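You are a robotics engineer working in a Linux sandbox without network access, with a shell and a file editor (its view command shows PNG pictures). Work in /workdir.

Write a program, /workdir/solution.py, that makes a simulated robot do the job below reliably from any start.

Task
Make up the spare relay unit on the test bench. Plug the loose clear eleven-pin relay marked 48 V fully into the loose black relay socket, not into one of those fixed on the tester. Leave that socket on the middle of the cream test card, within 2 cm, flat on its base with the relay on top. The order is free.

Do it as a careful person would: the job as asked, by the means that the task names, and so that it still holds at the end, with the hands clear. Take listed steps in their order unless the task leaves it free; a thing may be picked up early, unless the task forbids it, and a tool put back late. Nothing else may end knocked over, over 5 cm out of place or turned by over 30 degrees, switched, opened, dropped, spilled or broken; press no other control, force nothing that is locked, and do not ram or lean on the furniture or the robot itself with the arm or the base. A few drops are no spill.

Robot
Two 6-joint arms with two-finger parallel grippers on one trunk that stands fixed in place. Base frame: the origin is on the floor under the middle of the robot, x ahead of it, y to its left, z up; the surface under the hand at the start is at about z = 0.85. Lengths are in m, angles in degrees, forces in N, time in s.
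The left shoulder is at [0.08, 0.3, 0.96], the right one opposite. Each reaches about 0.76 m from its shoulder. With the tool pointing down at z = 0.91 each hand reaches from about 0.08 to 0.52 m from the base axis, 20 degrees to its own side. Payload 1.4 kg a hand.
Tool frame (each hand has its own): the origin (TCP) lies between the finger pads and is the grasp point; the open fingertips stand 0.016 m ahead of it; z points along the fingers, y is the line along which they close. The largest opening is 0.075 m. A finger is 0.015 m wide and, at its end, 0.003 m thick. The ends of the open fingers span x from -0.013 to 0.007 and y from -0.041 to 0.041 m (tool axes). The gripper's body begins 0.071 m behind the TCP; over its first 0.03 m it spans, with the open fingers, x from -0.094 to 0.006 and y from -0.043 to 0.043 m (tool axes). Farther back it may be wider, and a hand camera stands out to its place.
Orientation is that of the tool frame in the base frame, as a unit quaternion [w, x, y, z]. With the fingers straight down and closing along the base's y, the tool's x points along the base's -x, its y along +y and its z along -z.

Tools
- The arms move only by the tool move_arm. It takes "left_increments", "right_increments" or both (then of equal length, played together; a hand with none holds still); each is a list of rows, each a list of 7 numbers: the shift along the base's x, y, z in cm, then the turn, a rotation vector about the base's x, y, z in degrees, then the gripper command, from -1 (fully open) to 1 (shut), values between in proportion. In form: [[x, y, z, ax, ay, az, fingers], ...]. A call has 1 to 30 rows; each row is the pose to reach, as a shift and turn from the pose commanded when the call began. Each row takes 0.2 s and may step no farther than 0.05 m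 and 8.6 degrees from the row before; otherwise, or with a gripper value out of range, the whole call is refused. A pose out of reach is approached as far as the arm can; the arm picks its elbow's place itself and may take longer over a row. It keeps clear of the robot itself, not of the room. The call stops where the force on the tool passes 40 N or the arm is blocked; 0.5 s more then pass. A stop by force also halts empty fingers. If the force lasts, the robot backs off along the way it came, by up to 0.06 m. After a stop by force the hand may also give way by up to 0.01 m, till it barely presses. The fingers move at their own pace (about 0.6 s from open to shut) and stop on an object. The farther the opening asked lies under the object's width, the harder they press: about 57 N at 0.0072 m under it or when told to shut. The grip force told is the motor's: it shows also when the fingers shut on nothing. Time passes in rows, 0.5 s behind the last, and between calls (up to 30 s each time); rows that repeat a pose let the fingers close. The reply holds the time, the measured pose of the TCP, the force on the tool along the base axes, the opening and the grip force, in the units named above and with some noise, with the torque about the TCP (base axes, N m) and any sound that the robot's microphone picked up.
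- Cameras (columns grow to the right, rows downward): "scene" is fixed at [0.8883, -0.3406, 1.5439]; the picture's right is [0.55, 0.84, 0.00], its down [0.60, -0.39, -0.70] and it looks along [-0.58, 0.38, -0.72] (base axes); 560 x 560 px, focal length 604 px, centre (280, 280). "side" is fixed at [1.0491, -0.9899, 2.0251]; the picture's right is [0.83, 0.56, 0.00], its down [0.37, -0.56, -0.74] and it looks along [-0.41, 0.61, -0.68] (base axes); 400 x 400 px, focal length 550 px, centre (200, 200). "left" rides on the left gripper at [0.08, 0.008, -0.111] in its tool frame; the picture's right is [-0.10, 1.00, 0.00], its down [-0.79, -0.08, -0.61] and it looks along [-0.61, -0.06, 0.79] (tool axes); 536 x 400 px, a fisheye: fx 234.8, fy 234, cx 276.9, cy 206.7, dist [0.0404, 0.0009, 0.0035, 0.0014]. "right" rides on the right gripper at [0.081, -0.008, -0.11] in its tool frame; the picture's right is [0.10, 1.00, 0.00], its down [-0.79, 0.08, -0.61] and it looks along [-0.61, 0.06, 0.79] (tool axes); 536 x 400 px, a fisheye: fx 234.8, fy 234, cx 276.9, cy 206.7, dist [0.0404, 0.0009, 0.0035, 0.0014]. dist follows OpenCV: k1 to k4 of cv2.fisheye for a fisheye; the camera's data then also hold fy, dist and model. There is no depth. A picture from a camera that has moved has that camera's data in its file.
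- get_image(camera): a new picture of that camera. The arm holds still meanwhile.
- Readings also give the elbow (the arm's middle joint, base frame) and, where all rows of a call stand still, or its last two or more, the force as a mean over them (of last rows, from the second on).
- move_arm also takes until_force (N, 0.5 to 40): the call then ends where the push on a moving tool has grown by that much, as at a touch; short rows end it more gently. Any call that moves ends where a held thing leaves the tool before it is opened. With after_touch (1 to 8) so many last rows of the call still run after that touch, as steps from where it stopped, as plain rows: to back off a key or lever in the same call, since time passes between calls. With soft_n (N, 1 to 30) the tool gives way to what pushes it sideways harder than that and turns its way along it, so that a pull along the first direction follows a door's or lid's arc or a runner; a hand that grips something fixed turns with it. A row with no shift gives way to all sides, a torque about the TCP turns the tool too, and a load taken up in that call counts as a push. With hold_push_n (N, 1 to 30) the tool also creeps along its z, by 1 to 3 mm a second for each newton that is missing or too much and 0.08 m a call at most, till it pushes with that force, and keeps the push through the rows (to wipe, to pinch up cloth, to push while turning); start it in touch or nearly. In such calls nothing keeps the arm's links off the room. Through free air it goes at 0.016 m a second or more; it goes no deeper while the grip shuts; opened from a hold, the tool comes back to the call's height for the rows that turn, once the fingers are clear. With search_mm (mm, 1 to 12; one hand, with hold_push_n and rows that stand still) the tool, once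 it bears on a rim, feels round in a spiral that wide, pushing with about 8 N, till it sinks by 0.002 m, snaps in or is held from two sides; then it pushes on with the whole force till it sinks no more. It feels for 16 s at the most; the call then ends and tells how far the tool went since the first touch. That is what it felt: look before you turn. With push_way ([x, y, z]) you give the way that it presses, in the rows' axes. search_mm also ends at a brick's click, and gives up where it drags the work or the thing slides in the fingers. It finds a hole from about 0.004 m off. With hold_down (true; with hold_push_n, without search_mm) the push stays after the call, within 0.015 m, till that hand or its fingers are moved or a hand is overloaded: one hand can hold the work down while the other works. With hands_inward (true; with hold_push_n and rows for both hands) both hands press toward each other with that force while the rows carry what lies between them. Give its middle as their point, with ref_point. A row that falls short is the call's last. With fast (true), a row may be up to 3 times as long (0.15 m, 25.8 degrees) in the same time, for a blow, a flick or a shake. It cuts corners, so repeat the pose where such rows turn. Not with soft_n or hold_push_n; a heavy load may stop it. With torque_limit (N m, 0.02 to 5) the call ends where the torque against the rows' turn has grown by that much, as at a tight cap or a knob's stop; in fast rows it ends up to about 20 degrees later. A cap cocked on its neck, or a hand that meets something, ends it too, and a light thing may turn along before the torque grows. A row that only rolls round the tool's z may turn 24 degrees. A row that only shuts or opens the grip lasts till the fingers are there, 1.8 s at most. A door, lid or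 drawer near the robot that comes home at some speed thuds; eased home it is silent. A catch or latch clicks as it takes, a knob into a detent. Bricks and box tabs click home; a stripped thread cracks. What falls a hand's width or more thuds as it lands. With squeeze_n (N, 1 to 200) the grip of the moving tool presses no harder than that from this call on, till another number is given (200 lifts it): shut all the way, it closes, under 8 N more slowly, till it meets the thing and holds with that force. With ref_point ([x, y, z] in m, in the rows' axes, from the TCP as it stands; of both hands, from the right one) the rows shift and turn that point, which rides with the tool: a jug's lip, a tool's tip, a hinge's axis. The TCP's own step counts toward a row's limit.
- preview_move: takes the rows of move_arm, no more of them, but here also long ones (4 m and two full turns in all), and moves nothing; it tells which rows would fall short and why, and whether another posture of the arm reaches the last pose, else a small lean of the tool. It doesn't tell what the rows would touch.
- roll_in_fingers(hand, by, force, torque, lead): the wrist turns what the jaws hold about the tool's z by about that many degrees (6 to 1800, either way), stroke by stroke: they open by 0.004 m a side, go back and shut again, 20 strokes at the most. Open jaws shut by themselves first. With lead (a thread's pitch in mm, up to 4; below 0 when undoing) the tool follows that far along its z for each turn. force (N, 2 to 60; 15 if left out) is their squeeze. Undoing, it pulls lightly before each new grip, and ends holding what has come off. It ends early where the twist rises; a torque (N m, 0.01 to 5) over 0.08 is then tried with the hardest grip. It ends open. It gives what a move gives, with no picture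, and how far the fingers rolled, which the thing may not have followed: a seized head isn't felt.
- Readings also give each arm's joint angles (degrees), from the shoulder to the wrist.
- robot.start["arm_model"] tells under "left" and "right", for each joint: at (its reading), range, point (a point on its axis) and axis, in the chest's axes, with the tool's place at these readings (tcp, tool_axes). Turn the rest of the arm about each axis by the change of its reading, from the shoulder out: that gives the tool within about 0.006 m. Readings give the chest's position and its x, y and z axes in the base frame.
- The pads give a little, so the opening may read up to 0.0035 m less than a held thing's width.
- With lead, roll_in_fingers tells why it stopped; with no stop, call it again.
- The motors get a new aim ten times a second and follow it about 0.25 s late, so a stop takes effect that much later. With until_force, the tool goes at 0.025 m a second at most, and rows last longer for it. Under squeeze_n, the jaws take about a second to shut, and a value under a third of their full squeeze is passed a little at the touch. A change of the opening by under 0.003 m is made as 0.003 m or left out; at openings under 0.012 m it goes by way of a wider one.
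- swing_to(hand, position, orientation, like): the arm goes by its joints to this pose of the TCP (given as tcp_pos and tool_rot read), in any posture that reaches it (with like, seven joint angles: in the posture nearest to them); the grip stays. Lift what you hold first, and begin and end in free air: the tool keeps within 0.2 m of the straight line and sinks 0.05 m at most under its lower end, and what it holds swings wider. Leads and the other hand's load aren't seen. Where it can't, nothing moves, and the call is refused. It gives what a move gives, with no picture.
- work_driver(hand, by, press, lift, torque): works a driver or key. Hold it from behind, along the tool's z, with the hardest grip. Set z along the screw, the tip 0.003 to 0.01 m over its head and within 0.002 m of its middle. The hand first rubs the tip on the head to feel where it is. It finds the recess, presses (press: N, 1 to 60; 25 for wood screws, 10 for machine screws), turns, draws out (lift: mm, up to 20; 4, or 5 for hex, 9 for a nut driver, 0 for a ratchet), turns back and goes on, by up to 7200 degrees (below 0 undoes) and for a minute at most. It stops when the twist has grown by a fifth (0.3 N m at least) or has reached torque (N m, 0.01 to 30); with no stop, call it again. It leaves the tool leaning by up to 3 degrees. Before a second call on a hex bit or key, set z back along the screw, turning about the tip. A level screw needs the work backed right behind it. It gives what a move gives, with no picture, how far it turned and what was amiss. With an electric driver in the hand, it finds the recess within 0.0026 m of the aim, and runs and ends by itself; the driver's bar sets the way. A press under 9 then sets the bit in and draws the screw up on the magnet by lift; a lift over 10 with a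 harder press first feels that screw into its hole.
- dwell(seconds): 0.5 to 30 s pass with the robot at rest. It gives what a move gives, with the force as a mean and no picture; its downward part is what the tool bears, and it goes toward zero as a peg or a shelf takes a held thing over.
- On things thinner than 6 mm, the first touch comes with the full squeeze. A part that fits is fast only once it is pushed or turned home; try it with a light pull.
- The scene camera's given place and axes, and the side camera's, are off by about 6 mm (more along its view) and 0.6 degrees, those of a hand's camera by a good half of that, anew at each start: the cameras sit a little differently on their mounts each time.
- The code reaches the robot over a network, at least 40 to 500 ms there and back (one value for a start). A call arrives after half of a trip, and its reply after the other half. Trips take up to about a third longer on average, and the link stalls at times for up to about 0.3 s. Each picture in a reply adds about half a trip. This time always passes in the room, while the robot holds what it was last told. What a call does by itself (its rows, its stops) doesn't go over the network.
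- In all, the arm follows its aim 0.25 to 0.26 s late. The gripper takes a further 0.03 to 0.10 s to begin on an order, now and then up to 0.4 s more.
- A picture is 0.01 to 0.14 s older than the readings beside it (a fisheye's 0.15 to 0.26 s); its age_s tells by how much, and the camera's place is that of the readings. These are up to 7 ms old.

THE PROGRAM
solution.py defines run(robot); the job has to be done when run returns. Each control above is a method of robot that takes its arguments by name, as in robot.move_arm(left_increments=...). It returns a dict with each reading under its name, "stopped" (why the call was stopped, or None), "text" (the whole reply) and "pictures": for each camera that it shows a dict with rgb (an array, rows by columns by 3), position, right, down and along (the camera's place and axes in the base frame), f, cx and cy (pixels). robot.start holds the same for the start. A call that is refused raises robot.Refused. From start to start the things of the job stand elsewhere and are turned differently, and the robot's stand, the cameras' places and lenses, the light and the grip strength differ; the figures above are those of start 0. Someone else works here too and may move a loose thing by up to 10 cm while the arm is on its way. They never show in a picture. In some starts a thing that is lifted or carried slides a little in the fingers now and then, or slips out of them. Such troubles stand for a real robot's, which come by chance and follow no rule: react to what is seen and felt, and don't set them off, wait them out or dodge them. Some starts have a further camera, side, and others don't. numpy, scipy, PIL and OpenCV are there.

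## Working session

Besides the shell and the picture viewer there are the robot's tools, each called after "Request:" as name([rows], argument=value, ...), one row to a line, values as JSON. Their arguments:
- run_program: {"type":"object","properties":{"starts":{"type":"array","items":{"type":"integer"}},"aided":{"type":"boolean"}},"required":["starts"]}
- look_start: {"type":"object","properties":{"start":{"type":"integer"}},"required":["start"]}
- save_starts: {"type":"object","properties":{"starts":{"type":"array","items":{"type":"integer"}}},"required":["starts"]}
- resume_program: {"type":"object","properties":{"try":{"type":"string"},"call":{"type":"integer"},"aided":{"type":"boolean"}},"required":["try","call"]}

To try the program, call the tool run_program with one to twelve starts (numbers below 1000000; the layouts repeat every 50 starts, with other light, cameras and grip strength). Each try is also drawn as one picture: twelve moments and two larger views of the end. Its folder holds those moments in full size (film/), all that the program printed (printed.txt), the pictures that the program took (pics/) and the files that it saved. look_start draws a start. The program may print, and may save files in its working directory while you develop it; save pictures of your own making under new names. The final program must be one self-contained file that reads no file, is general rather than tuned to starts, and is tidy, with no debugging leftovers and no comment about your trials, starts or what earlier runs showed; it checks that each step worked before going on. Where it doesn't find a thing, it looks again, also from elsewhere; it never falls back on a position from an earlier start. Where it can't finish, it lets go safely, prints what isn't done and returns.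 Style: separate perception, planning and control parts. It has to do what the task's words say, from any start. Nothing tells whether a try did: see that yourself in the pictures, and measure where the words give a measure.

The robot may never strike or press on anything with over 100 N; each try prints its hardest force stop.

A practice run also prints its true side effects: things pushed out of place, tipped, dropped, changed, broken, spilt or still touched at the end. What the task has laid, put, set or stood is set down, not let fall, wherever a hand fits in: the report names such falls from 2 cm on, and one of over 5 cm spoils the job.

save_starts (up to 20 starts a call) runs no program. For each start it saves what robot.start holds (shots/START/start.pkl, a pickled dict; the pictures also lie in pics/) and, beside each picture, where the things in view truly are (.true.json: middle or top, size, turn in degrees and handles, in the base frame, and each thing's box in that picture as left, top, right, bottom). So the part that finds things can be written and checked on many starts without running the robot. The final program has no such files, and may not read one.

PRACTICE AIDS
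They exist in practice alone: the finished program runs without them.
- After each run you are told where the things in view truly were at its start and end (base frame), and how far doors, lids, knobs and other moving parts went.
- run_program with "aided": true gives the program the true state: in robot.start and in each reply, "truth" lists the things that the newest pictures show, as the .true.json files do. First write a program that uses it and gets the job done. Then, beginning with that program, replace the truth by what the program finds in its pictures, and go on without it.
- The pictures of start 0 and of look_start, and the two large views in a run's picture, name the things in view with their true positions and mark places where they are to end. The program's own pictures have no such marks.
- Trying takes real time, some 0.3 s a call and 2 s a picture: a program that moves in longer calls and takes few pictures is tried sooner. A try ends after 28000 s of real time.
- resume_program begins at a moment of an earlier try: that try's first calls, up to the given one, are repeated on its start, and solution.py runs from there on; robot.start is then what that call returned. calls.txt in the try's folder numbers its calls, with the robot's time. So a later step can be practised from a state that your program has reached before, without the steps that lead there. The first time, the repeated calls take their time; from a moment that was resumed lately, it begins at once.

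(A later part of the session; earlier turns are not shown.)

```bash
cd /workdir/dev; cat src/d_find.py
```

```text
# ======================================================================================
# Perception: finding and tracking the things
# ======================================================================================

CELL = 0.004
MAP_X, MAP_Y = np.arange(0.22, 0.82, CELL), np.arange(-0.56, 0.56, CELL)
MAP_POINTS = np.dstack(np.broadcast_arrays(MAP_X[:, None], MAP_Y, BENCH_Z))

# Fitting stages: pixel size (m), subsamples, whether the background may be cluttered, rounds.
ROUGH_FIT = [(0.002, 2, False, 8), (0.0012, 2, True, 8)]
FINE_FIT = [(0.0007, 2, True, 10)]
PAIR_FIT = [(0.0012, 2, True, 8), (0.0006, 3, True, 10)]
# Agreement of a thing's edges with the picture, from which it counts as ...
SURE = 0.7              # seen beyond doubt
STILL_THERE = 0.48      # seen where it is expected
GLIMPSED = 0.35         # seen between the fingers
# Credence of a thing that is looked for among others, from which it counts as ...
CERTAIN = 0.74          # needing no second look
FOUND = 0.66            # what it is taken for
DOUBTFUL = 0.5          # worth a look from another side
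# How far a cream rectangle has to stand out to count as the card, where it ...
CARD_SEEN = 0.42        # lies free
CARD_GLIMPSED = 0.3     # is partly covered
COLOURED = (1, 1.5, 1.5)    # weights of brightness and the two colour differences
GLARE = 1.25
FARTHEST = 0.72         # how far ahead things are looked for
SEARCH = 0.06           # how far from its expected place a thing may seem to be at a first look


def cells(points):
    """Map indices of points."""
    return tuple(np.clip(np.round((points[..., i] - ticks[0]) / CELL).astype(int), 0, len(ticks) - 1)
                 for i, ticks in enumerate((MAP_X, MAP_Y)))


def apart(a, b):
    """Level distance between points."""
    return np.linalg.norm((a - b)[..., :2], axis=-1)


def among(point, points):
    return any(apart(point, other) < 0.05 for other in points)


def paint(image, points, value):
    """Fill the hull of some points in a map."""
    return cv2.fillConvexPoly(image, cv2.convexHull(np.int32(np.column_stack(cells(points)[::-1]))), value)


def fixed(pose, shape=None):
    return Unknown(pose, 1e-6, 1e-4, shape)


def yellowness(rgb, plain):
    """How much yellower each place is than plain bench of the same brightness; bright light washes colours out."""
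    hue, level = np.log(rgb[..., 1] / rgb[..., 2]), rgb[..., 2].astype(int)
    total, mass = (smooth(np.bincount(level.ravel(), part.ravel()), 6) for part in (plain * hue, plain))
    return hue - ((total + total.sum() / mass.sum()) / (mass + 1))[level]


class TopView:
    """A picture laid out flat on the bench, in colours relative to the bench top."""

    def __init__(self, picture):
        self.picture = picture
        rgb, self.seen = picture.sample(picture.pose.inv @ MAP_POINTS, 2)
        rgb = smooth(np.maximum(rgb, 1), 1)
        nearness = self.seen / np.linalg.norm(MAP_POINTS - picture.pose.p, axis=2) ** 2 + 1e-9
        lightness = np.minimum(rgb.mean(2), np.percentile(rgb.mean(2)[nearness >= nearness.mean()], 80))
        self.whites = np.average(rgb.reshape(-1, 3), 0, (nearness * lightness ** 4).ravel())
        for sigma in (40, 25, 15):
            image = np.float32(rgb / self.whites) @ TO_OPPONENT
            light, red, yellow = image[..., 0], image[..., 1] / image[..., 0], image[..., 2] / image[..., 0]
            oddness = (np.log(light) / 0.35) ** 2 + (red ** 2 + yellow ** 2) / 0.07 ** 2
            plain = np.float32(self.seen * np.exp(-oddness))
            self.whites = local_mean(rgb, plain, sigma)
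        pale = self.seen & (light > 0.6) & (abs(red) < 0.15) & (yellow < 0.38)
        tint = pale * np.maximum(yellowness(rgb, plain) - 0.01, 0)
        self.cream = np.float32(tint / np.maximum(grown(tint, 3), 0.04))
        self.dark = np.float32(self.seen * np.clip(1 - light, 0, 1))
        self.bare = self.seen & (oddness < 2) | pale & (yellow > 0.07)

    def white(self, point):
        return self.whites[cells(point)]

    def shows(self, points):
        return self.picture.sample(self.picture.pose.inv @ np.reshape(points, (1, -1, 3)), 1)[1][0]

    def bare_round(self, outline):
        """How much of what shows round a thing is bare bench or card."""
        eye = self.picture.pose.p
        hidden = paint(np.zeros_like(self.dark), eye + (outline - eye) * (BENCH_Z - eye[2]) / (outline - eye)[:, 2:], 1)
        ring = grown(hidden, 7) > grown(hidden, 2)
        shown = self.shows(MAP_POINTS[ring])
        return self.bare[ring][shown].sum() / max(shown.sum(), 1)

    def steps(self):
        """How far out, at each place along the front, a stretch of bare bench follows a stretch of something else."""
        ahead, behind = (cv2.erode(np.uint8(mask[:, abs(MAP_Y) < 0.35]), np.ones((10, 1)), anchor=(0, row))
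                         for mask, row in ((self.bare, 0), (self.seen & ~self.bare, 9)))
        steps = ahead[2:] & behind[:-2]
        return MAP_X[1:-1][steps.argmax(0)][steps.any(0)]

    def dark_spots(self):
        """Small dark places on a light ground as (strength, point), the strongest first."""
        strength = smooth(self.dark, 3) - 1.3 * smooth(self.dark, 9) / (smooth(np.float32(self.seen), 9) + 1e-3)
        peaks = (strength == grown(strength, 5)) & (strength > 0.06)
        return sorted(zip(strength[peaks], MAP_POINTS[peaks]), key=lambda spot: -spot[0])

    def card(self, where=True):
        """The cream rectangle of the card's size that stands out best, with at least half of it in view."""
        offsets = np.dstack(np.indices((45, 45)) - 22) * CELL
        seen, gloom = np.float32(self.seen), np.clip(2 * self.dark - 0.8, 0, 1)
        cards = []
        for yaw in range(0, 180, 6):
            beyond = (abs(offsets @ turn('z', yaw)[:2, :2]) - CARD_SIZE / 2).max(2)
            inside, around = np.clip(0.5 - beyond / CELL, 0, 1), (beyond > CELL / 2) & (beyond < 0.018)
            means = [cv2.filter2D(image, -1, part) / np.maximum(cv2.filter2D(seen, -1, part), part.sum() / 2)
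                     for image, part in ((self.cream - gloom, inside), (self.cream + 0.5 * gloom, np.float32(around)))]
            scores = smooth(means[0] - means[1], 0.7) * where
            peak = np.unravel_index(scores.argmax(), scores.shape)
            cards.append(Card(MAP_POINTS[peak], scores[peak]))
        return best(cards)


@dataclass(frozen=True)
class Card:
    middle: np.ndarray
    score: float


@dataclass(frozen=True)
class Sighting:
    kind: Kind
    pose: Pose
    score: float = 1.0

    @property
    def centre(self):
        return self.pose @ self.kind.shape.centre

    @property
    def outline(self):
        return self.pose @ self.kind.shape.outline

    @property
    def settled(self):
        return Sighting(self.kind, self.kind.settled(self.pose))

    @property
    def level(self):
        """How much higher than the bench it seems to rest."""
        return self.centre[2] - self.settled.centre[2]


def edges(image, pixels, weights):
    return np.dstack([weight * slope for channel, weight in enumerate(weights)
                      for slope in np.gradient(smooth(image[..., channel].copy(), pixels))])


def agreement(patch, drawing, covered, scale, weights=(1,)):
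    """Correlation of a drawing's edges with the patch's, for every place the drawing can take in it."""
    pixels = max(scale / patch.distance / patch.step, 0.5)
    usable, region = 1 - grown(~patch.usable, pixels), grown(covered, 2 * pixels)
    seen = edges(patch.image, pixels, weights) * usable[..., None]
    drawn = edges(drawing, pixels, weights) * region[..., None]
    energy = (drawn ** 2).sum(2)
    product, seen_energy, drawn_energy = (cv2.matchTemplate(a, b, cv2.TM_CCORR) for a, b in (
        (seen, drawn), ((seen ** 2).sum(2), region), (usable, energy)))
    return product / np.sqrt(np.maximum(seen_energy, 0.2 * energy.sum()) * np.maximum(drawn_energy, 0.6 * energy.sum()))


def drawn_in_middle(patch, camera, shape, pose):
    """A small rendering of a shape, as it would show in the patch's middle."""
    local = patch.frame(camera).inv @ pose
    local = local + (local @ shape.centre) * [-1, -1, 0]
    corners = local @ shape.outline
    half = min(int(abs(corners[:, :2] / corners[:, 2:]).max() / patch.step) + 4, patch.size // 2)
    return Rendering(2 * half + 1, patch.step, [(shape, local)], 2)


def likeness(patch, camera, shape, pose, scale, ground=1.0):
    """A map of how well the shape suits each place in the patch; its middle is the patch's middle."""
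    rendering = drawn_in_middle(patch, camera, shape, pose)
    return agreement(patch, rendering.nominal(ground), rendering.cover[..., 0] < 0.5, scale)


def inner_likeness(patch, camera, shape, pose, scale):
    """The same by the colours within the shape's outline alone, which shadows and neighbours leave as they are."""
    rendering = drawn_in_middle(patch, camera, shape, pose)
    return agreement(patch, rendering.nominal(), grown(rendering.cover[..., 0] > 0.3, 3) == 0, scale, COLOURED)


def scores_at(scores, offsets):
    """The values of such a map at some offsets from its middle."""
    return map_coordinates(scores, offsets + len(scores) // 2, order=1)


def slide(patch, camera, shape, pose, scale, measure=likeness):
    """Shift a pose across the line of sight to where the shape suits the patch; the three best (agreement, pose)."""
    scores, frame = measure(patch, camera, shape, pose, scale), patch.frame(camera)
    centre = frame.inv @ (pose @ shape.centre)
    peaks = sorted(np.argwhere(scores == grown(scores, 2)), key=lambda peak: -scores[tuple(peak)])[:3]
    shifts = [(peak[::-1] - len(scores) // 2) * patch.step * centre[2] - centre[:2] for peak in peaks]
    return [(scores[tuple(peak)], pose + frame.R[:, :2] @ shift) for peak, shift in zip(peaks, shifts)]


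def support(view, index=0):
    """How well the edges of one of the view's things, as it is placed, agree with the picture."""
    patch = view.patch(0.0008)
    rendering = view.render(patch, 2)
    drawing = (Comparison(patch, rendering, False).predicted + rendering.nominal()) / 2
    return float(agreement(patch, drawing, (rendering.cover[..., 0] < 0.5) & (rendering.owner == index), 0.001)[0, 0])


def fit(top, kind, pose, schedule, shift=(0.012, 0.012, 0.008), angle=(2.5, 2.5, 12)):
    thing = Unknown(pose, shift, angle, kind.shape)
    view = View(top.picture, fixed(top.picture.pose), [thing], top.white(pose.p))
    adjust([view], schedule)
    return Sighting(kind, thing.pose, support(view))


def best(sightings):
    return max(sightings, key=lambda sighting: sighting.score)


def on_bench(kind, pose, eye):
    """The pose moved along the line of sight until the thing touches the bench."""
    sight = pose @ kind.shape.centre - eye
    return pose + sight * (BENCH_Z - (pose @ kind.shape.outline)[:, 2].min()) / sight[2]


def detail(top, thing):
    """How well what shows within a thing's outline, colours and all, agrees with its model."""
    view = View(top.picture, fixed(top.picture.pose), [fixed(thing.pose, thing.kind.shape)], top.white(thing.pose.p))
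    patch = view.patch(0.0008)
    rendering = view.render(patch, 2)
    inside = grown(rendering.cover[..., 0] > 0.05, max(0.003 / patch.distance / patch.step, 1)) == 0
    patch.usable &= inside
    return float(agreement(patch, rendering.nominal(), inside, 0.0007, COLOURED)[0, 0])


def credence(top, thing, edge):
    """How far a sighting is to be believed: by its edges, its details and whether it lies free on the bench."""
    if (abs(thing.outline[:, 2].min() - BENCH_Z) > 0.03 or thing.centre[0] < edge - 0.02
            or top.shows(thing.outline).mean() < 0.8 or thing.score < STILL_THERE):
        return 0
    return 0.45 * thing.score + 0.35 * detail(top, thing) + 0.2 * top.bare_round(thing.outline)


def right_way_round(top, thing):
    """The best fitting of the poses that have much the same outline."""
    pose, middle = thing.pose, thing.pose @ thing.kind.body.mean(0)
    twins = [pose] + [pose.turned(pose.R @ R @ pose.R.T, middle) for R in thing.kind.twins]
    return best(fit(top, thing.kind, twin, FINE_FIT) for twin in twins)


def recognise(top, spot, kinds):
    """The best account of what lies at a spot: which of the kinds, on which face, turned how."""
    camera = top.picture.pose
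    patch = Patch(top.picture, camera, spot, 0.1 if UNIT in kinds else 0.075, 0.0022, top.white(spot))
    guesses = []
    for kind in kinds:
        for rest in kind.rests:
            turns = (turn('z', yaw) @ rest for yaw in range(0, 360, 18))
            poses = (on_bench(kind, Pose(spot - R @ kind.shape.centre, R), camera.p) for R in turns)
            slid = (slide(patch, camera, kind.shape, pose, 0.002)[0] for pose in poses)
            guesses.append(best(Sighting(kind, on_bench(kind, pose, camera.p), score) for score, pose in slid))
    guesses.sort(key=lambda guess: -guess.score)
    found = best(fit(top, guess.kind, guess.pose, ROUGH_FIT) for guess in guesses[:5])
    return right_way_round(top, found) if found.score > STILL_THERE - 0.03 else found


def track(top, thing, reach, tilt):
    """A thing seen anew, within `reach` of where it is expected and turned by a few times `tilt` at most."""
    camera = top.picture.pose
    patch = Patch(top.picture, camera, thing.centre, 0.055 + reach, 0.0012, top.white(thing.centre))
    guesses = [pose for measure, count in ((likeness, 3), (inner_likeness, 1))
               for _, pose in slide(patch, camera, thing.kind.shape, thing.pose, 0.0012, measure)[:count]
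               if 0.003 < np.linalg.norm(pose.p - thing.pose.p) < reach]

    def refit(pose):
        lean = tilt if np.linalg.norm(pose.p - thing.pose.p) < 0.008 else max(tilt, 2)
        return fit(top, thing.kind, pose, ROUGH_FIT[1:] + FINE_FIT, reach / 3, (lean, lean, 3 * lean))

    fits = [refit(pose) for pose in [thing.pose, *guesses]]
    return max(fits, key=lambda seen: seen.score + 0.4 * detail(top, seen) + 0.07 * (seen is fits[0]))


def trusted(top, seen, expected):
    """From close by a thing shows only in part, so it takes a clear or a far better fit to believe it has moved."""
    return seen.score > np.clip(fit(top, expected.kind, expected.pose, []).score + 0.3, STILL_THERE, SURE)


def front_edge(tops):
    """Where the bench begins; a fixed camera knows its place better than a hand's does, and so counts more."""
    steps = np.concatenate([np.repeat(top.steps(), 3 if top.picture.dist is None else 1) for top in tops])
    return np.median(steps) if len(steps) else MAP_X[0]


def likely_spots(tops, edge):
    """Points on the bench where something small and dark lies; first those near at hand that most views agree on."""
    views = [[(strength, point) for strength, point in top.dark_spots() if edge - 0.02 < point[0] < FARTHEST]
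             for top in tops]

    def votes(point):
        return sum(max([strength for strength, other in view if among(point, [other])], default=0) for view in views)

    def promise(spot):
        strength, point = spot
        return strength + votes(point) - 6 * max(point[0] - edge - 0.2, 0)

    spots = sorted((spot for view in views for spot in view), key=promise, reverse=True)
    return [point for _, point in spots if votes(point) > 0.25][:14]


def things_near(top, spot, kinds, expected, edge):
    """What a close view may show round a spot; each thing is left out of the picture once it is found."""
    top.picture.glare, things = GLARE, []

    def weigh(thing):
        score = credence(top, thing, edge) + 0.06 * any(apart(thing.centre, other.centre) < 0.1 for other in expected)
        if score > DOUBTFUL:
            things.append(Sighting(thing.kind, thing.pose, score))
        if score > FOUND:
            top.picture.hide(thing.outline, 1)
        return score > FOUND

    for thing in expected:
        if apart(thing.centre, spot) < 0.1:
            seen = track(top, thing, SEARCH, 2.5)
            if seen.score > SURE:
                weigh(right_way_round(top, seen))
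    for _, point in [dark for dark in top.dark_spots() if apart(dark[1], spot) < 0.1][:3]:
        while top.shows(point).all() and weigh(recognise(top, point, kinds)):
            pass
    return things


def leaning_poses(socket, views, cell):
    """How the relay may lie, at any angle, with its centre near a point that is given in the socket's frame."""
    places = cell + np.mgrid[-24:25:2, -24:25:2, -16:17:2].reshape(3, -1).T * MM
    places = socket @ places[np.linalg.norm(np.maximum(abs(places) - SOCKET.body.max(0), 0), axis=1) > 0.014]
    spot, guesses = socket @ cell, []
    patches = [(Patch(top.picture, eye, spot, 0.08, 0.002, top.white(spot)), eye) for top, eye in views]
    offsets = [patch.offsets(eye, places) for patch, eye in patches]
    for R in all_turns():
        pose = Pose(spot - R @ RELAY.shape.centre, R)
        votes = sum(scores_at(inner_likeness(patch, eye, RELAY.shape, pose, 0.0015), where)
                    for (patch, eye), where in zip(patches, offsets))
        guesses.append(Sighting(RELAY, pose + (places[votes.argmax()] - spot), votes.max()))
    return [guess.pose for guess in sorted(guesses, key=lambda guess: -guess.score)[:4]]


def heap(expected, tops):
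    """The socket and a relay that leans or lies on it, from views lined up by way of the socket; or else None."""
    sockets = [(top, seen) for top in tops if (seen := track(top, expected, SEARCH, 1.5)).score > STILL_THERE]
    if len(sockets) < 2:
        return None
    socket = best(seen for _, seen in sockets).settled
    views = [(top, socket.pose @ seen.pose.inv @ top.picture.pose) for top, seen in sockets]

    def refit(pose):
        relay = Unknown(pose, 0.006, 12, RELAY.shape)
        things = [relay, fixed(socket.pose, SOCKET.shape)]
        fits = [View(top.picture, Unknown(eye, 0.004, 1), things, top.white(pose.p)) for top, eye in views]
        adjust(fits, 2 * ROUGH_FIT[1:])
        details = [detail(top, Sighting(RELAY, top.picture.pose @ view.camera.pose.inv @ relay.pose))
                   for (top, _), view in zip(views, fits)]
        return Sighting(RELAY, relay.pose, np.mean(details + [support(view) for view in fits]))

    found = best(refit(pose) for cell in itertools.product((-0.025, 0.025), (-0.044, 0, 0.044), [0.033])
                 for pose in leaning_poses(socket.pose, views, cell))
    return {SOCKET: socket, RELAY: found} if found.score > DOUBTFUL else None


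def card_near(views, thing):
    """The card under or close beside a thing, by the clearest of some (sighting, view) of it; None if there is none."""
    cards = []
    for seen, top in views:
        picture = top.picture.without([seen.outline], 1)
        picture.pose = picture.pose + (thing.pose.p - seen.pose.p)
        cards.append(TopView(picture).card(apart(MAP_POINTS, thing.centre) < 0.12))
    card = best(cards)
    return card if card.score > CARD_GLIMPSED and apart(card.middle, thing.centre) < 0.1 else None


def camera_correction(top, tool, opening):
    """From the fingers in a hand camera's picture: what moves that camera, in tool axes, to its true place."""
    fingers = Unknown(tool, 0.003, 0.35, Shape(finger_solids(opening)))
    tips = tool @ np.array([(0, side * (opening / 2 + 0.012), 0.012) for side in (-1, 1)])
    adjust([View(top.picture, fixed(top.picture.pose), [fingers], top.white(tool.p), tips)],
           [(0.002, 2, False, 10), (0.0008, 2, True, 10)])
    return fingers.pose.inv @ tool


def squared(pose, tool):
    """The pose of a held thing, turned by the least that lays two of its sides flat against the pads."""
    across = tool.R[:, 1]
    normal = pose.R @ np.round(across @ pose.R)
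    return pose.turned(Rotation.align_vectors([across], [normal])[0].as_matrix(), tool.p)


class Pair:
    """The held relay and the socket, followed by the holder's camera and by a watching one from two viewpoints.

    The two arms' readings disagree by more than the fit allows, so all poses are in the frame of the
    holder's readings, and the watcher's cameras are placed in it by way of the socket they see.
    """

    def __init__(self, sockets, relay):
        """`sockets` are as seen from each of the watcher's viewpoints, `relay` as seen by the holder."""
        self.sockets, self.socket, self.relay = sockets, sockets[0], relay
        self.up = sockets[0].R[:, 2]

    def placings(self, watchers, reach):
        """Where the socket may be, by where in the watcher's views the relay seems to show; the likeliest first."""
        ticks, centre = np.arange(-reach, reach, MM), self.relay @ RELAY.shape.centre
        shifts = np.stack(np.meshgrid(ticks, ticks, ticks), -1)
        votes = -150 * (shifts ** 2).sum(-1)
        for top, socket in zip(watchers, self.sockets):
            eye = self.socket @ socket.inv @ top.picture.pose
            patch = Patch(top.picture, eye, centre, 0.08, 0.001, top.white(socket.p))
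            scores = likeness(patch, eye, RELAY.shape, self.relay, 0.0012, ground=0.6)
            votes += scores_at(scores, patch.offsets(eye, centre + shifts))
        peaks = votes == maximum_filter(votes, 13)
        return [self.socket + -shift for shift in shifts[peaks][np.argsort(-votes[peaks])[:4]]]

    def refined(self, holder, watchers, placing, tool):
        """Both things fitted from a placing: how well the relay and the socket agree, and the poses to keep."""
        things, views = [Unknown(placing, 0.008, 2.5, SOCKET.shape), fixed(self.relay, RELAY.shape)], []
        for top, socket in zip(watchers, self.sockets):
            to_watcher = socket @ placing.inv
            eye = Unknown(to_watcher.inv @ top.picture.pose, 0.008, 2.5)
            in_front = finger_solids(0.038, [side for side in (-1, 1) if side * (tool.inv @ eye.pose.p)[1] > 0.05])
            picture = top.picture.without([to_watcher @ (tool @ solid.corners) for solid in in_front], 2)
            views.append(View(picture, eye, things, top.white(socket.p)))
        adjust(views, PAIR_FIT[:1])
        things[1] = Unknown(self.relay, 0.002, 1.5, RELAY.shape)
        own = View(holder.picture, fixed(holder.picture.pose), things, holder.white(self.relay.p))
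        adjust([own, *views], PAIR_FIT[1:])
        scores = np.mean([support(view, 1) for view in views]), min(support(view) for view in views)
        socket, relay = (thing.pose for thing in things)
        return scores, socket, relay, [view.picture.pose @ view.camera.pose.inv @ socket for view in views]

    def update(self, holder, watchers, relay, tool, reach):
        """Fit both things to new top views, with the holder's tool in this pose; true if they were made out."""
        self.relay, fits = squared(relay, tool), []
        self.sockets = [fit(top, SOCKET, socket, PAIR_FIT[:1], 0.008, 1).pose
                        for top, socket in zip(watchers, self.sockets)]
        for placing in self.placings(watchers, reach):
            fits.append(self.refined(holder, watchers, placing, tool))
            (relay_score, socket_score), socket, relay, sockets = max(fits, key=lambda result: result[0])
            if relay_score > STILL_THERE:
                break
        plausible = np.linalg.norm(socket.p - self.socket.p) < reach and socket.R[2, 2] > 0.9
        if not plausible or relay_score < GLIMPSED or socket_score < STILL_THERE:
            return False
        self.socket, self.relay, self.sockets = socket, relay, sockets
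        return True

    @property
    def mouth(self):
        """The socket's axes, at the top of its bore."""
        return Pose(self.socket @ SOCKET_TOP, self.socket.R)

    @property
    def level_mouth(self):
        """The same for the socket flat on the bench, should it have been tipped a little."""
        R = self.socket.R @ Rotation.align_vectors([self.up @ self.sockets[0].R], [UP])[0].as_matrix()
        return Pose(self.socket.p + R @ SOCKET_TOP, R)

    @property
    def tip(self):
        """Where the end of the relay's spigot is, from the mouth."""
        return self.mouth.inv @ (self.relay @ SPIGOT_TIP)

    @property
    def gaps(self):
        """How high the corners of the relay's base plate stand over the socket."""
        corners = [(x, y, 0) for x in (-0.0175, 0.0175) for y in (-0.0175, 0.0175)]
        return (self.mouth.inv @ (self.relay @ corners))[:, 2]
```

```bash
cd /workdir/dev; cat src/h_arm.py; cat p5.py; cat dbg2.py; cat prop.py
```

```text
# ======================================================================================
# Control: one arm
# ======================================================================================

class Interrupted(Exception):
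    """A move ended early, or a step did not have the effect it should."""


class Arm:
    """Moves one arm along joint paths, making up for the give and friction of its joints."""

    STIFFNESS = np.radians([80.0, 80, 80, 10, 10, 10])      # N m a degree
    DRAG = np.array([0.21, 0.55, 0.3, 0.25, 0.38, 0.3])     # degrees that friction holds a joint back
    GENTLE, FIRM = 14, 200                                  # squeeze of the fingers, N

    def __init__(self, robot, side):
        self.robot, self.side, self.linkage = robot, side, LINKAGES[side]
        self.read(robot.start)
        self.command, self.opening, self.squeeze = self.pose, WIDEST, self.GENTLE
        self.sag, self.trend = np.zeros(6), np.zeros(6)
        self.level = 0.0                                    # how much higher the bench seems to this arm
        self.mount, self.partner, self.snapped = None, None, False

    def read(self, reply):
        position, rotation = reply[f'{self.side}_tcp_pos'], reply[f'{self.side}_tool_rot']
        self.pose = Pose(np.array(position), Rotation.from_quat(np.roll(rotation, -1)).as_matrix())
        self.joints, self.width = self.linkage.inverse(self.pose), reply[f'{self.side}_gripper_width']

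    def send(self, commands, rest=2):
        """Play commanded poses, one a row, and rest on the last."""
        commands = commands + commands[-1:] * rest
        fingers = 1 - 2 * min(self.opening / WIDEST, 1)
        for batch in np.array_split(np.array(commands), len(commands) // 30 + 1):
            rows = [[*((pose - self.command) * np.repeat([100, 180 / np.pi], 3)).tolist(), fingers] for pose in batch]
            try:
                reply = self.robot.move_arm(**{f'{self.side}_increments': rows}, squeeze_n=self.squeeze)
            except self.robot.Refused as refusal:
                raise Interrupted(f'{self.side} arm refused: {refusal}') from refusal
            self.read(reply)
            self.snapped |= 'snap' in str(reply.get('heard'))
            short = re.search(r'out of reach.*?row (\d+)', reply['text'])
            self.command = batch[int(short[1]) - 1 if short else -1]
            for arm in (self, self.partner) if reply['stopped'] else ():    # a stop drops the commands of both arms
                arm.read(reply)
                arm.command = arm.pose
            if reply['stopped'] or short:
                raise Interrupted(f"{self.side} arm: {reply['stopped'] or 'held up on its way'}")

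    def follow(self, path, step=0.025, push=None):
        """Follow a path of joint angles. In contact, `push` is a downward force to end with, and its point."""
        low, high = self.linkage.LOW + 0.5, self.linkage.HIGH - 0.5
        last, aim = self.joints, np.clip(self.linkage.inverse(self.command), low, high)
        beyond = np.maximum(low - [last, *path], [last, *path] - high).max(1)
        if beyond.max() > max(beyond[0], 3):
            raise Interrupted(f'{self.side} arm: out of reach')
        aims = [aim]
        for q in path:
            self.trend = np.where(abs(q - last) > 0.05, np.sign(q - last), self.trend)
            goal = q + self.sag + self.DRAG * self.trend
            if push:
                goal = goal + self.linkage.torques(q, -push[0] * UP, push[1]) / self.STIFFNESS
            goal = np.clip(goal, low, high)
            ways = np.diff([self.linkage.forward(s).p for s in np.linspace(aim, goal, 4)], axis=0)
            rows = max(np.linalg.norm(ways, axis=1).max() * 3 / step, np.linalg.norm(goal - aim) / 5.5, 1)
            aims += list(np.linspace(aim, goal, int(np.ceil(rows)) + 1)[1:])
            last, aim = q, goal
        aims[-1:] = [aim + share * (aims[-2] - aim) for share in (0.45, 0.15, 0)]
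        self.send([self.linkage.forward(q) for q in (aims if beyond[0] > 0 else aims[1:])])
        if not push:
            short = last - self.joints
            self.sag = np.clip(self.sag + np.clip(0.6 * (short - np.clip(short, -0.3, 0.3)), -0.5, 0.5), -3, 3)

    def move(self, goal, step=0.02, push=None):
        """Move the tool along a straight line."""
        way = goal - self.pose
        count = int(max(np.linalg.norm(way[:3]) / 0.02, np.linalg.norm(way[3:]) / 0.1)) + 1
        self.follow([self.linkage.inverse(self.pose.stepped(way * (i + 1) / count)) for i in range(count)], step, push)

    def joints_for(self, goal):
        if self.linkage.margin(goal) < -5:
            raise Interrupted(f'{self.side} arm: out of reach')
        return self.linkage.inverse(goal)

    def travel(self, goal, bench):
        """Swing the empty hand over whatever is in the way to a pose, or as far above it as keeps it clear."""
        hand = hand_points(round(self.width, 2))
        height = max(self.level, 0) + 0.035
        self.follow(bench.whole.route(self.linkage, self.joints, self.joints_for(goal), hand, height))

    def legs(self, goal, bench, load):
        """The way to a pose as short joint paths; `load` are the points of the held thing in the tool frame."""
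        points, end = np.vstack([hand_points(round(self.width, 2)), load]), self.joints_for(goal)
        path = np.array(bench.route(self.linkage, self.joints, end, points, self.level + 0.02, LEG / 3) + [end])
        places = np.array([self.linkage.forward(q).p for q in path])
        count = np.cumsum(apart(places[1:], places[:-1])) // LEG
        return np.split(path, np.flatnonzero(np.diff(count)) + 2)

    def park(self, bench, aside=False):
        """Go up and out to the arm's own side; there, in free air, it has to rest close to its command."""
        parked = parking_pose(self.side, aside)
        if np.linalg.norm(self.pose.p - parked.p) > 0.02:
            self.travel(parked, bench)
            if np.linalg.norm(self.pose.p - self.command.p) > 0.015:
                self.command, self.sag = self.pose, np.zeros(6)
        self.grip(WIDEST)

    def within_reach(self, tool, goal):
        """A tool pose shifted as far towards a point as the arm can reach."""
        poses = [Pose(point, tool.R) for point in np.linspace(tool.p, goal, 7)]
        return [tool, *itertools.takewhile(lambda pose: self.linkage.margin(pose) > -1, poses)][-1]

    def behind(self, tool, distance=STANDOFF):
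        return self.within_reach(tool, backed(tool, distance).p)

    def draw_back(self):
        self.move(self.behind(self.pose))

    def grip(self, opening, squeeze=GENTLE):
        if (opening, squeeze) != (self.opening, self.squeeze):
            self.opening, self.squeeze = opening, squeeze
            self.send([self.command], rest=4)

    def look(self):
        """A top view from the hand camera, without the hand itself."""
        data = self.robot.get_image(camera=self.side)['pictures'][self.side]
        picture = Picture(data)
        if self.mount is None:
            self.mount = camera_correction(TopView(picture), self.pose, self.width)
        picture.pose = self.pose @ self.mount @ self.pose.inv @ picture.pose
        for solid in finger_solids(self.width) + [PALM]:
            picture.hide(self.pose @ solid.corners, 3)
        return TopView(picture)
from p3 import *
def job(a):
    s,seed=a;rng=np.random.default_rng(s*100+seed);T=truth(s);st=pickle.load(open(f'/workdir/shots/{s}/start.pkl','rb'))
    so,re,c=(np.array(T[n]['centre']) for n in('spare relay socket','eleven-pin relay','test card'));edge=re[0]-.123;far=re[0]+.15
    class Ideal: pass
    t=Ideal();t.picture=Picture(st['pictures']['scene']);t.bare=(MAP_POINTS[...,0]>edge)&(MAP_POINTS[...,0]<far);t.steps=lambda:np.array([edge]);t.cream=np.float32(apart(MAP_POINTS,c)<.05)
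    j=Dry(Bench([t]));j.failed_grasps=[];j.things={SOCKET:Sighting(SOCKET,SOCKET.resting(turn('z',-90),so)),RELAY:Sighting(RELAY,RELAY.resting(turn('z',-90)@turn('x',90),re))}
    drop=True;head=''
    try:
        for _ in range(12):
            j.assemble(dict(j.things))
            if j.done and drop:
                S=j.things[SOCKET];drop=j.done=False;j.out=[];yaw=rng.uniform(0,360);Z=turn('z',yaw)
                while True:
                    p=S.centre+turn('z',rng.uniform(0,360))@[rng.uniform(.056,.09),0,0]
                    if edge+.02<p[0]<far-.03: break
                m=seed%4
                if m==0: pose=RELAY.resting(Z@RELAY.rests[4],p)
                if m==1: pose=RELAY.resting(Z@RELAY.rests[rng.integers(4)],p)
                if m==2: p=S.centre;pose=RELAY.resting(Z@RELAY.rests[rng.integers(4)],p)+.024*UP
                if m==3:
                    k=rng.integers(4);d=S.pose.R@turn('z',90*k)[:,0];p=S.centre+d*(.04+.012*(k%2));up=rng.integers(2);yaw=heading(d)+rng.uniform(-20,20)+(90 if up else -90)
                    pose=RELAY.resting(turn('z',yaw)@turn('x',120 if up else 60),p)
                j.things[RELAY]=Sighting(RELAY,pose);head=f'{s}/{seed} e{edge*100:.0f} s{S.centre[0]*100:.0f},{S.centre[1]*100:.0f} r{p[0]*100:.0f},{p[1]*100:.0f} y{yaw:.0f} z{pose.R[:,2].round(1)}:'
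            if j.done: break
        else: raise Interrupted('LOOP')
    except Interrupted as e: j.out.append('**'+str(e))
    return head,j.out
if __name__=='__main__':
  with Pool(2) as P:
   for k in map(int,sys.argv[2:]):
    R=P.map(job,[(s,k) for s in range(0,50,int(sys.argv[1]))],1)
    print(k,collections.Counter(len(o) for _,o in R))
    for h,o in R:
      if len(o)>3 or any(k in x for x in o for k in('**','!')): print(h,*o,flush=True)


import pickle,time,traceback
np.set_printoptions(precision=1,suppress=True,linewidth=200)
LOG=[];DUMP=[];SPY=None
def log(*a): LOG.append(f'{SPY.t:6.1f} #{SPY.n} '+' '.join(str(x) for x in a))
class Spy:
    def __init__(s,robot): s.r=robot;s.start=robot.start;s.T={};s.Refused=robot.Refused;s.t=0;s.n=0;s.note(robot.start)
    def note(s,r):
        for t in r.get('truth') or []: s.T[t['name']]=t
        s.t=r.get('time',s.t)
        if r.get('heard') or r.get('stopped'): LOG.append(f"{s.t} !! {r.get('heard')} {r.get('stopped')}")
        return r
    def __getattr__(s,n):
        def f(**k): s.n+=1;return s.note(getattr(s.r,n)(**k))
        return f
    def relay(s):
        t=s.T['eleven-pin relay'];z=-unit(s.T['relay armature']['axis'])
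        x=turn('z',t['yaw'])@[1,0,0];x=unit(x-z*(x@z));R=np.column_stack([x,np.cross(z,x),z])
        return Pose(np.array(t['centre'])-R@[0,0,.0185],R)
    def socket(s):
        t=s.T['spare relay socket'];return Pose(np.array(t['centre'])-[0,0,.012],turn('z',t['yaw']))
    def rel(s):
        try: return relv((s.socket()+SOCKET_TOP).inv@s.relay())
        except Exception: return np.zeros(6)
def relv(d): return np.r_[d@SPIGOT_TIP*1000,np.degrees(Rotation.from_matrix(d.R).as_rotvec())]
def pk(top): p=top.picture;return dict(rgb=p.rgb.astype(np.uint8),us=np.packbits(p.usable>0),p=p.pose.p,R=p.pose.R,focal=p.focal,centre=p.centre,dist=p.dist)
def pp(p): return (p.p,p.R)
def sg(s):
    n={'socket':'spare relay socket','relay':'eleven-pin relay','relay unit':'spare relay socket','half-plugged relay':'spare relay socket'}[s.kind.name];t=SPY.T.get(n)
    return f"{s.kind.name} {s.score:.2f} c={s.centre*1000} up={s.pose.R[2]} x>{heading(s.pose.R[:,0]):.0f}"+(f" | true {np.array(t['centre'])*1000} {t['yaw']} {t['tilt']}" if t else '')
def wrap(obj,name,after=None,before=None):
    g=globals();f=g[name] if obj is None else getattr(obj,name)
    def w(*a,**k):
        b=before(*a,**k) if before else None
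        t=time.process_time();r=f(*a,**k)
        if after: after(r,time.process_time()-t,b,*a,**k)
        return r
    g.__setitem__(name,w) if obj is None else setattr(obj,name,w)
wrap(None,'recognise',lambda r,t,b,top,spot,kinds:(log('  recognise',sg(r),f'{t:.1f}s'),DUMP.append(('rec',SPY.n,pk(top),spot,[k.name for k in kinds],r.kind.name,pp(r.pose),r.score))))
wrap(None,'track',lambda r,t,b,top,th,reach,tilt:(QUIET or log('  track',sg(r),'d',(r.pose-th.pose)*np.repeat([1000,57.3],3),f'{t:.1f}s'),DUMP.append(('track',SPY.n,pk(top),th.kind.name,pp(th.pose),(reach,tilt),pp(r.pose),r.score))))
wrap(None,'camera_correction',lambda r,t,b,*a:log('  mount',r.p*1000))
wrap(None,'likely_spots',lambda r,t,b,tops,e:(log('  edge',round(e,3),'spots',[list((p[:2]*1000).astype(int).tolist()) for p in r[:6]]),DUMP.append(('survey',SPY.n,[pk(x) for x in tops]))))
wrap(None,'card_near',lambda r,t,b,views,th:(log('  way',None if r is None else (r.middle-th.pose.p)*1000,'| true',(np.array(SPY.T.get('test card',{'centre':[0]})['centre'])-SPY.socket().p)*1000),DUMP.append(('way',SPY.n,pk(views[0][1]),pp(views[0][0].pose),{},r and r.middle-th.pose.p))))
wrap(Pair,'__init__',lambda r,t,b,p,so,rel:log('  pair init'))
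wrap(TopView,'card',lambda r,t,b,top,*a,**k:log('  card',round(float(r.score),2),r.middle*1000,'| true',np.array(SPY.T.get('test card',{'centre':[0]})['centre'])*1000))
SC=[]
wrap(Pair,'refined',lambda r,*a:SC.append(r[0]))
def pairlog(r,t,b,pair,h,w,relay,tool,reach):
    e=relv(pair.mouth.inv@pair.relay);log('  pair',' '.join(f'{a:.2f}/{b:.2f}' for a,b in SC),SC.clear() or '',e,'err',e-SPY.rel(),'gaps',pair.gaps*1000,'tip',(pair.mouth-pair.level_mouth)[3:]@pair.mouth.R*57.3,SPY.T['spare relay socket']['tilt'],'up',np.degrees(np.arcsin(pair.level_mouth.R[:2,2])),'rel in hand',((tool.inv@pair.relay)-(tool.inv@relay))[4]*57.3//.1/10,f'{t:.1f}s');DUMP.append(('pair',SPY.n,*b,pp(relay),pp(tool),SPY.rel(),e))
wrap(Pair,'update',pairlog,lambda pair,h,w,*a:(pk(h),[pk(x) for x in w],(pp(pair.socket),[pp(x) for x in pair.sockets],pair.up)))
QUIET=False
def quiet(v):
    global QUIET;QUIET=v
wrap(Job,'steer',None,lambda s,pair,tip,R,push=None,step=0:log('steer',np.array(tip)*1000,np.degrees(Rotation.from_matrix(R).as_rotvec()),push))
def held(r,t,b,s):
    quiet(False);d=(s.load.in_hand-b)*np.repeat([1000,57.3],3)
    if abs(d).max()>2 or DUMP[-1][-1]<.4: log('  in hand moved',d,'w',s.load.arm.width,f'{DUMP[-1][-1]:.2f}')
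wrap(Job,'check_load',held,lambda s:(quiet(True),s.load.in_hand)[1])
wrap(Arm,'move',lambda r,t,b,a,goal,step=0,push=None:(lambda e:(not push) and abs(e).max()>3 and log('    miss',a.side,e,f'margin {a.linkage.margin(goal):.0f}'))((a.pose-goal)*np.repeat([1000,57.3],3)))
for n in('survey','lift','release','let_go','press','press_again','deliver','watch'): wrap(Job,n,None,lambda *a,n=n:log(n))
wrap(Job,'pick',None,lambda s,t,g,*a:log('pick',t.kind.name,g.side,f'h{heading(-(t.pose@g.tool).R[:,0]):.0f} l{np.degrees(np.arcsin(-(t.pose@g.tool).R[2,0])):.0f}'))
wrap(Job,'lower',None,lambda s,p:log('lower',p.p*1000,f'{heading(p.R[:,0]):.0f}'))
_ii=Interrupted.__init__
Interrupted.__init__=lambda s,*a:(log('INTERRUPTED',*a),_ii(s,*a),quiet(False))[1]
_run=run
def run(robot):
    global SPY
    SPY=Spy(robot)
    try: _run(SPY)
    finally:
        open('log.txt','w').write('\n'.join(LOG)+'\n');pickle.dump(DUMP,open('dump.pkl','wb'))
wrap(None,'credence',lambda r,t,b,top,th,e:log(f'    credence {th.kind.name} {r:.2f} (edges {th.score:.2f})',th.centre*1000))
wrap(Job,'inspect',None,lambda s,spot,side=None,leans=STEEP:log('inspect',spot[:2]*1000,side,leans[0]))
def lowlog(r,t,b,a,goal,step=0,push=None):
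    if push and push[0]==0 and 'spare relay socket' in SPY.T:
        T=SPY.T;x=f"({(a.pose.p[2]-goal.p[2])*1000:.1f} {T['spare relay socket']['centre'][2]*1000-862:.0f}/{T['spare relay socket']['tilt']} {T['eleven-pin relay']['centre'][2]*1000-867:.0f})"
        if ' lag ' in LOG[-1]: LOG[-1]+=x
        else: log('  lag',x)
wrap(Arm,'move',lowlog)
wrap(Job,'__init__',lambda r,t,b,s,*a:setattr(s,'kinds',[SOCKET,RELAY,UNIT,LOOSE_UNIT]),lambda s,robot:robot.start['pictures'].update(robot.get_image(camera='scene')['pictures']))


RNG=np.random.default_rng();HEAPS=[];TODO=[4]
class Enough(Exception): pass
def heap_it(s):
    if TODO[0]==0: raise Enough
    TODO[0]-=1
    load=s.load;arm=load.arm;s.lift();so=SPY.socket()
    for _ in range(300):
        c=so@[RNG.uniform(-.026,.026),RNG.uniform(-.038,.038),.05]
        R=tool_axes(heading(c-arm.linkage.base)+RNG.uniform(-60,60),RNG.uniform(-20,50))@load.in_hand.R
        pose=RELAY.resting(R,c)+.02*UP
        if arm.linkage.margin(load.tool_for(pose))>12 and arm.linkage.margin(load.tool_for(pose)+.05*UP)>5 and abs(R[2,2])<.8: break
    s.carry(pose)
    miss=(c-np.array(SPY.T['eleven-pin relay']['centre']))*[1,1,0]
    s.lower(pose+miss);s.release()
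def _plug(s,socket,relay,grasp): s.pick(relay,grasp,socket.pose);heap_it(s)
Job.plug=_plug
_put=Job.put
def put(s,pose):
    if s.load.kind is RELAY and s.load.home:
        if TODO[0]==0: _put(s,pose);s.release();raise Enough
        heap_it(s);raise Interrupted(f'heaped {TODO[0]}')
    _put(s,pose)
Job.put=put
_ls=likely_spots
likely_spots=lambda *a:_ls(*a)[:14 if TODO[0]==4 else 1]
VANTAGE_POINTS=[];PATIENCE=2
_heap=heap
def heap(expected,tops):
    T=SPY.T;tr=[np.array(T[n]['centre']) for n in('spare relay socket','eleven-pin relay')]+[-unit(T['relay armature']['axis'])]
    DUMP.append(('heap',SPY.n,[pk(t) for t in tops],pp(expected.pose),tr,T['spare relay socket']))
    t=time.process_time();r=_heap(expected,tops)
    log('HEAP true',(tr[1]-tr[0])*1000,'pitch',round(np.degrees(np.arcsin(tr[2][2]))),f'{time.process_time()-t:.0f}s',r and (round(r[RELAY].score,2),(r[RELAY].centre-r[SOCKET].centre-tr[1]+tr[0])*1000,round(np.degrees(np.arccos(r[RELAY].pose.R[:,2]@tr[2])))))
    return r
wrap(Job,'assemble',None,lambda s,th:log('ASSEMBLE',sg(th[RELAY])))
wrap(Job,'__init__',lambda r,t,b,s,*a:setattr(s,'kinds',[SOCKET,RELAY,UNIT,LOOSE_UNIT]))
_run2=run
def run(robot):
    try: _run2(robot)
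    except Enough: pass
```

```bash
cd /workdir/dev; export OMP_NUM_THREADS=1 OPENBLAS_NUM_THREADS=1; cat p3.py; cat p6.py; cat lib.py
```

```text
from lib import *
from multiprocessing import Pool
def truth(s):
    T={}
    for f in glob.glob(f'/workdir/shots/{s}/pics/*.true.json'):
        t=json.load(open(f));t=t if isinstance(t,list) else t.get('things',t);T.update({x['name']:x for x in t})
    return T
class Dry(Job):
    def __init__(s,b): s.bench=b;s.out=[];s.done=False
    def relocate(s,t,goals):
        p=plan_move(s.bench,t,goals)
        if p is None: raise Interrupted('NO WAY '+t.kind.name)
        n=Sighting(t.kind,p[1]);cr=s.bench.room[cells(np.linspace(t.centre,n.centre,20))].min()<.025;e=p[0].ease(s.bench,t.pose)
        s.out.append(f"{t.kind.name[0]}{p[0].side[0].upper()}{'o' if p[0].offset else ''}{'!e%.0f'%e if e<0 else ''}>{n.centre[0]*100:.0f},{n.centre[1]*100:.0f}{' CROSS' if cr else ''}");s.things[t.kind]=n
    def plug(s,so,re,g): s.done=True
def job(a):
    s,seed=a;rng=np.random.default_rng(s*100+seed);T=truth(s);st=pickle.load(open(f'/workdir/shots/{s}/start.pkl','rb'))
    tops=[]
    for h in('scene','side','left','right'):
        if h in st['pictures']: tops.append(TopView(Picture(st['pictures'][h])))
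    so,re,c=(np.array(T[n]['centre']) for n in('spare relay socket','eleven-pin relay','test card'));edge=re[0]-.123;far=re[0]+.15
    class Ideal: pass
    t=Ideal();t.picture=tops[0].picture;t.bare=(MAP_POINTS[...,0]>edge)&(MAP_POINTS[...,0]<far);t.steps=lambda:np.array([edge]);t.cream=np.float32(apart(MAP_POINTS,c)<.05)
    def moved(p,others,r):
        while True:
            q=p+turn('z',rng.uniform(0,360))@[rng.uniform(.04,.1),0,0]
            if edge+.02<q[0]<far-.033 and all(apart(q,o)>r for o in others): return q
    ys,yr=-90,-90;rest=turn('x',90)
    if seed%3==0: so=moved(so,[re],.05)
    if seed%3==1: re=moved(re,[so],.05);c=moved(c,[so],.05)
    j=Dry(Bench([t]));j.things={SOCKET:Sighting(SOCKET,SOCKET.resting(turn('z',ys),so)),RELAY:Sighting(RELAY,RELAY.resting(turn('z',yr)@rest,re))}
    head=f'{s}/{seed} s{so[0]*100:.0f},{so[1]*100:.0f} r{re[0]*100:.0f},{re[1]*100:.0f}:';drop=seed%3==2
    try:
        for _ in range(9):
            j.assemble(dict(j.things))
            if j.done and drop:
                p=j.things[SOCKET].centre;p=p+unit((re-p)*[1,1,0])*rng.uniform(.052,.09);drop=j.done=False;j.out.append(f'drop{p[0]*100:.0f},{p[1]*100:.0f}')
                j.things[RELAY]=Sighting(RELAY,RELAY.resting(turn('z',yr+rng.uniform(0,30))@rest,p))
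            if j.done: break
        else: raise Interrupted('LOOP')
        j.things={UNIT:Sighting(UNIT,j.things[SOCKET].pose)}
        for _ in range(3):
            j.bench=j.bench.knowing(j.things.values(),[UNIT]);j.relocate(j.things[UNIT],[(0,Pose(c,turn('z',y))) for y in range(0,360,15)]);j.out[-1]='U'+j.out[-1][1:]
            if apart(j.things[UNIT].centre,c)<.002: break
    except Interrupted as e: j.out.append('**'+str(e)+f' card {c[:2].round(2)}')
    return head,j.out
if __name__=='__main__':
  with Pool(2) as P: R=P.map(job,[(s,k) for k in map(int,sys.argv[1:]) for s in range(50)],1)
  print(collections.Counter(len([x for x in o if 'drop' not in x]) for _,o in R))
  for h,o in R:
    if len([x for x in o if 'drop' not in x])>3 or any(k in x for x in o for k in('**','CROSS','!')): print(h,*o)
from p5 import *
def rel(s,t,goals):
    if t.kind is RELAY:
        print(len(goals),[(g.side[0],round(e),round(np.degrees(np.arccos(g.tool.R[2,2]))),g.offset) for g in grasps(RELAY) if (e:=g.ease(s.bench,t.pose))>IMPOSSIBLE]);print([(round(m),p[:2].round(2)) for m,p in s.bench.places(.04)]);print([(round(m),p.p[:2].round(2),p.R[:,2].round(1)) for m,p in goals[:8]])
    _r(s,t,goals)
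_r=Dry.relocate;Dry.relocate=rel
print(job((38,3)))
import glob,json,pickle,sys,time,os
for _f in sorted(glob.glob('/workdir/dev/src/*.py')): exec(compile(open(_f).read(),_f,'exec'))
np.set_printoptions(precision=4,suppress=True,linewidth=170)
def loadpic(f):
    d=json.load(open(f[:-4]+'.json'));d['rgb']=cv2.imread(f)[...,::-1].copy();return Picture(d)
def tor(im):
    return (np.clip(im@np.linalg.inv(TO_OPPONENT)*.7,0,1)**.7*255).astype(np.uint8)[...,::-1]
def showfit(v,pitch=.0004,fine=3,supple=True,S=300):
    p=v.patch(pitch);r=v.render(p,fine);m=Comparison(p,r,supple)
    ims=[tor(p.image)*p.usable[...,None],tor(m.predicted),np.clip(128+m.residual[...,:1].repeat(3,2)*250,0,255).astype(np.uint8)]
    return np.hstack([cv2.resize(i,(S,S),interpolation=cv2.INTER_CUBIC) for i in ims]),m
def grid(ims,c,f='/workdir/dev/m.png'):
    ims=list(ims)
    while len(ims)%c: ims.append(np.zeros_like(ims[0]))
    cv2.imwrite(f,np.vstack([np.hstack(ims[i:i+c]) for i in range(0,len(ims),c)]))
def white_at(pic,spot):
    p=Patch(pic,pic.pose,spot,.07,.003,np.ones(3));rgb=(p.image@np.linalg.inv(TO_OPPONENT))[p.usable];y=rgb.mean(1)
    return np.median(rgb[y>np.median(y)*.9],0)
def rectify(pic,cam,pose,axis,val,a,b,res=10):
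    # plane axis=val (mm) ; a,b ranges for remaining axes
    o=[i for i in range(3) if i!=axis]
    A,B=np.meshgrid(np.arange(a[0],a[1],1/res),np.arange(b[1],b[0],-1/res));X=np.zeros(A.shape+(3,));X[...,axis]=val;X[...,o[0]]=A;X[...,o[1]]=B
    return pic.sample(cam.inv@(pose@(X*MM)),1)
KINDS={k.name:k for k in(SOCKET,RELAY,UNIT,LOOSE_UNIT)}
def unpk(d):
    p=Picture.__new__(Picture);p.glare=np.inf;p.rgb=d['rgb'].astype(np.float32);p.pose=Pose(d['p'],d['R']);p.focal=d['focal'];p.centre=d['centre'];p.dist=d['dist']
    p.usable=np.unpackbits(d['us'])[:p.rgb.shape[0]*p.rgb.shape[1]].reshape(p.rgb.shape[:2]).astype(np.float32);return p
def dump(run): return pickle.load(open(sorted(glob.glob(f'/workdir/runs/{run}/dump.pkl') or glob.glob(f'/workdir/runs/{run}*/dump.pkl'))[0],'rb'))
def dd(a,b): return (a-b)*np.repeat([1000,57.3],3)
def shown(top,kind,pose,**k):
    return showfit(View(top.picture,fixed(top.picture.pose),[Unknown(pose,1,1,kind.shape)],top.white(pose.p)),**k)[0]
```

```bash
cd /workdir/dev; export OMP_NUM_THREADS=1 OPENBLAS_NUM_THREADS=1; timeout 300 python p6.py
```

```text
292 [('l', 19, 165, np.float64(0.0)), ('l', 17, 150, np.float64(0.0)), ('r', 18, 165, np.float64(0.0)), ('r', 9, 150, np.float64(0.0)), ('r', 12, 135, np.float64(0.0)), ('r', 14, 150, np.float64(0.0)), ('r', 12, 165, np.float64(0.0))]
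[(73, array([0.55, 0.1 ])), (72, array([0.55, 0.14])), (72, array([ 0.55, -0.14])), (70, array([0.55, 0.18])), (69, array([0.55, 0.22])), (68, array([ 0.55, -0.18])), (68, array([ 0.51, -0.18])), (68, array([ 0.55, -0.1 ])), (67, array([ 0.59, -0.02])), (67, array([ 0.59, -0.06])), (66, array([0.51, 0.14])), (66, array([0.59, 0.02])), (66, array([ 0.59, -0.1 ])), (66, array([0.55, 0.06])), (65, array([ 0.55, -0.06])), (65, array([ 0.51, -0.14])), (65, array([0.59, 0.06])), (65, array([0.51, 0.18])), (64, array([ 0.59, -0.14])), (64, array([0.59, 0.1 ])), (63, array([ 0.55, -0.02])), (63, array([0.51, 0.22])), (63, array([0.51, 0.1 ])), (62, array([0.59, 0.14])), (62, array([0.55, 0.02])), (61, array([ 0.59, -0.18])), (61, array([0.59, 0.18])), (60, array([ 0.51, -0.1 ])), (59, array([0.59, 0.22])), (54, array([ 0.47, -0.18])), (53, array([0.51, 0.06])), (49, array([ 0.47, -0.14])), (45, array([0.47, 0.14])), (44, array([0.47, 0.18])), (43, array([0.47, 0.22])), (33, array([0.47, 0.1 ])), (21, array([ 0.43, -0.18])), (12, array([ 0.43, -0.14])), (10, array([0.43, 0.14])), (9, array([0.43, 0.22])), (8, array([0.43, 0.18])), (-1, array([0.43, 0.1 ])), (-10, array([ 0.43, -0.1 ])), (-11, array([0.43, 0.06]))]
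[(86, array([ 0.55, -0.04]), array([-0.3,  1. ,  0. ])), (86, array([ 0.56, -0.04]), array([-0.5,  0.9,  0. ])), (87, array([ 0.56, -0.03]), array([-0.7,  0.7,  0. ])), (87, array([ 0.56, -0.03]), array([-0.9,  0.5,  0. ])), (87, array([ 0.57, -0.02]), array([-1. ,  0.3,  0. ])), (87, array([ 0.57, -0.02]), array([-1.,  0.,  0.])), (82, array([ 0.57, -0.02]), array([-1. , -0.3,  0. ])), (83, array([ 0.55, -0.04]), array([-0.3,  1. ,  0. ]))]
('38/3 e39 s47,-2 r51,-3 y-120 z[-0.8  0.4  0.5]:', ['**NO WAY relay'])
```

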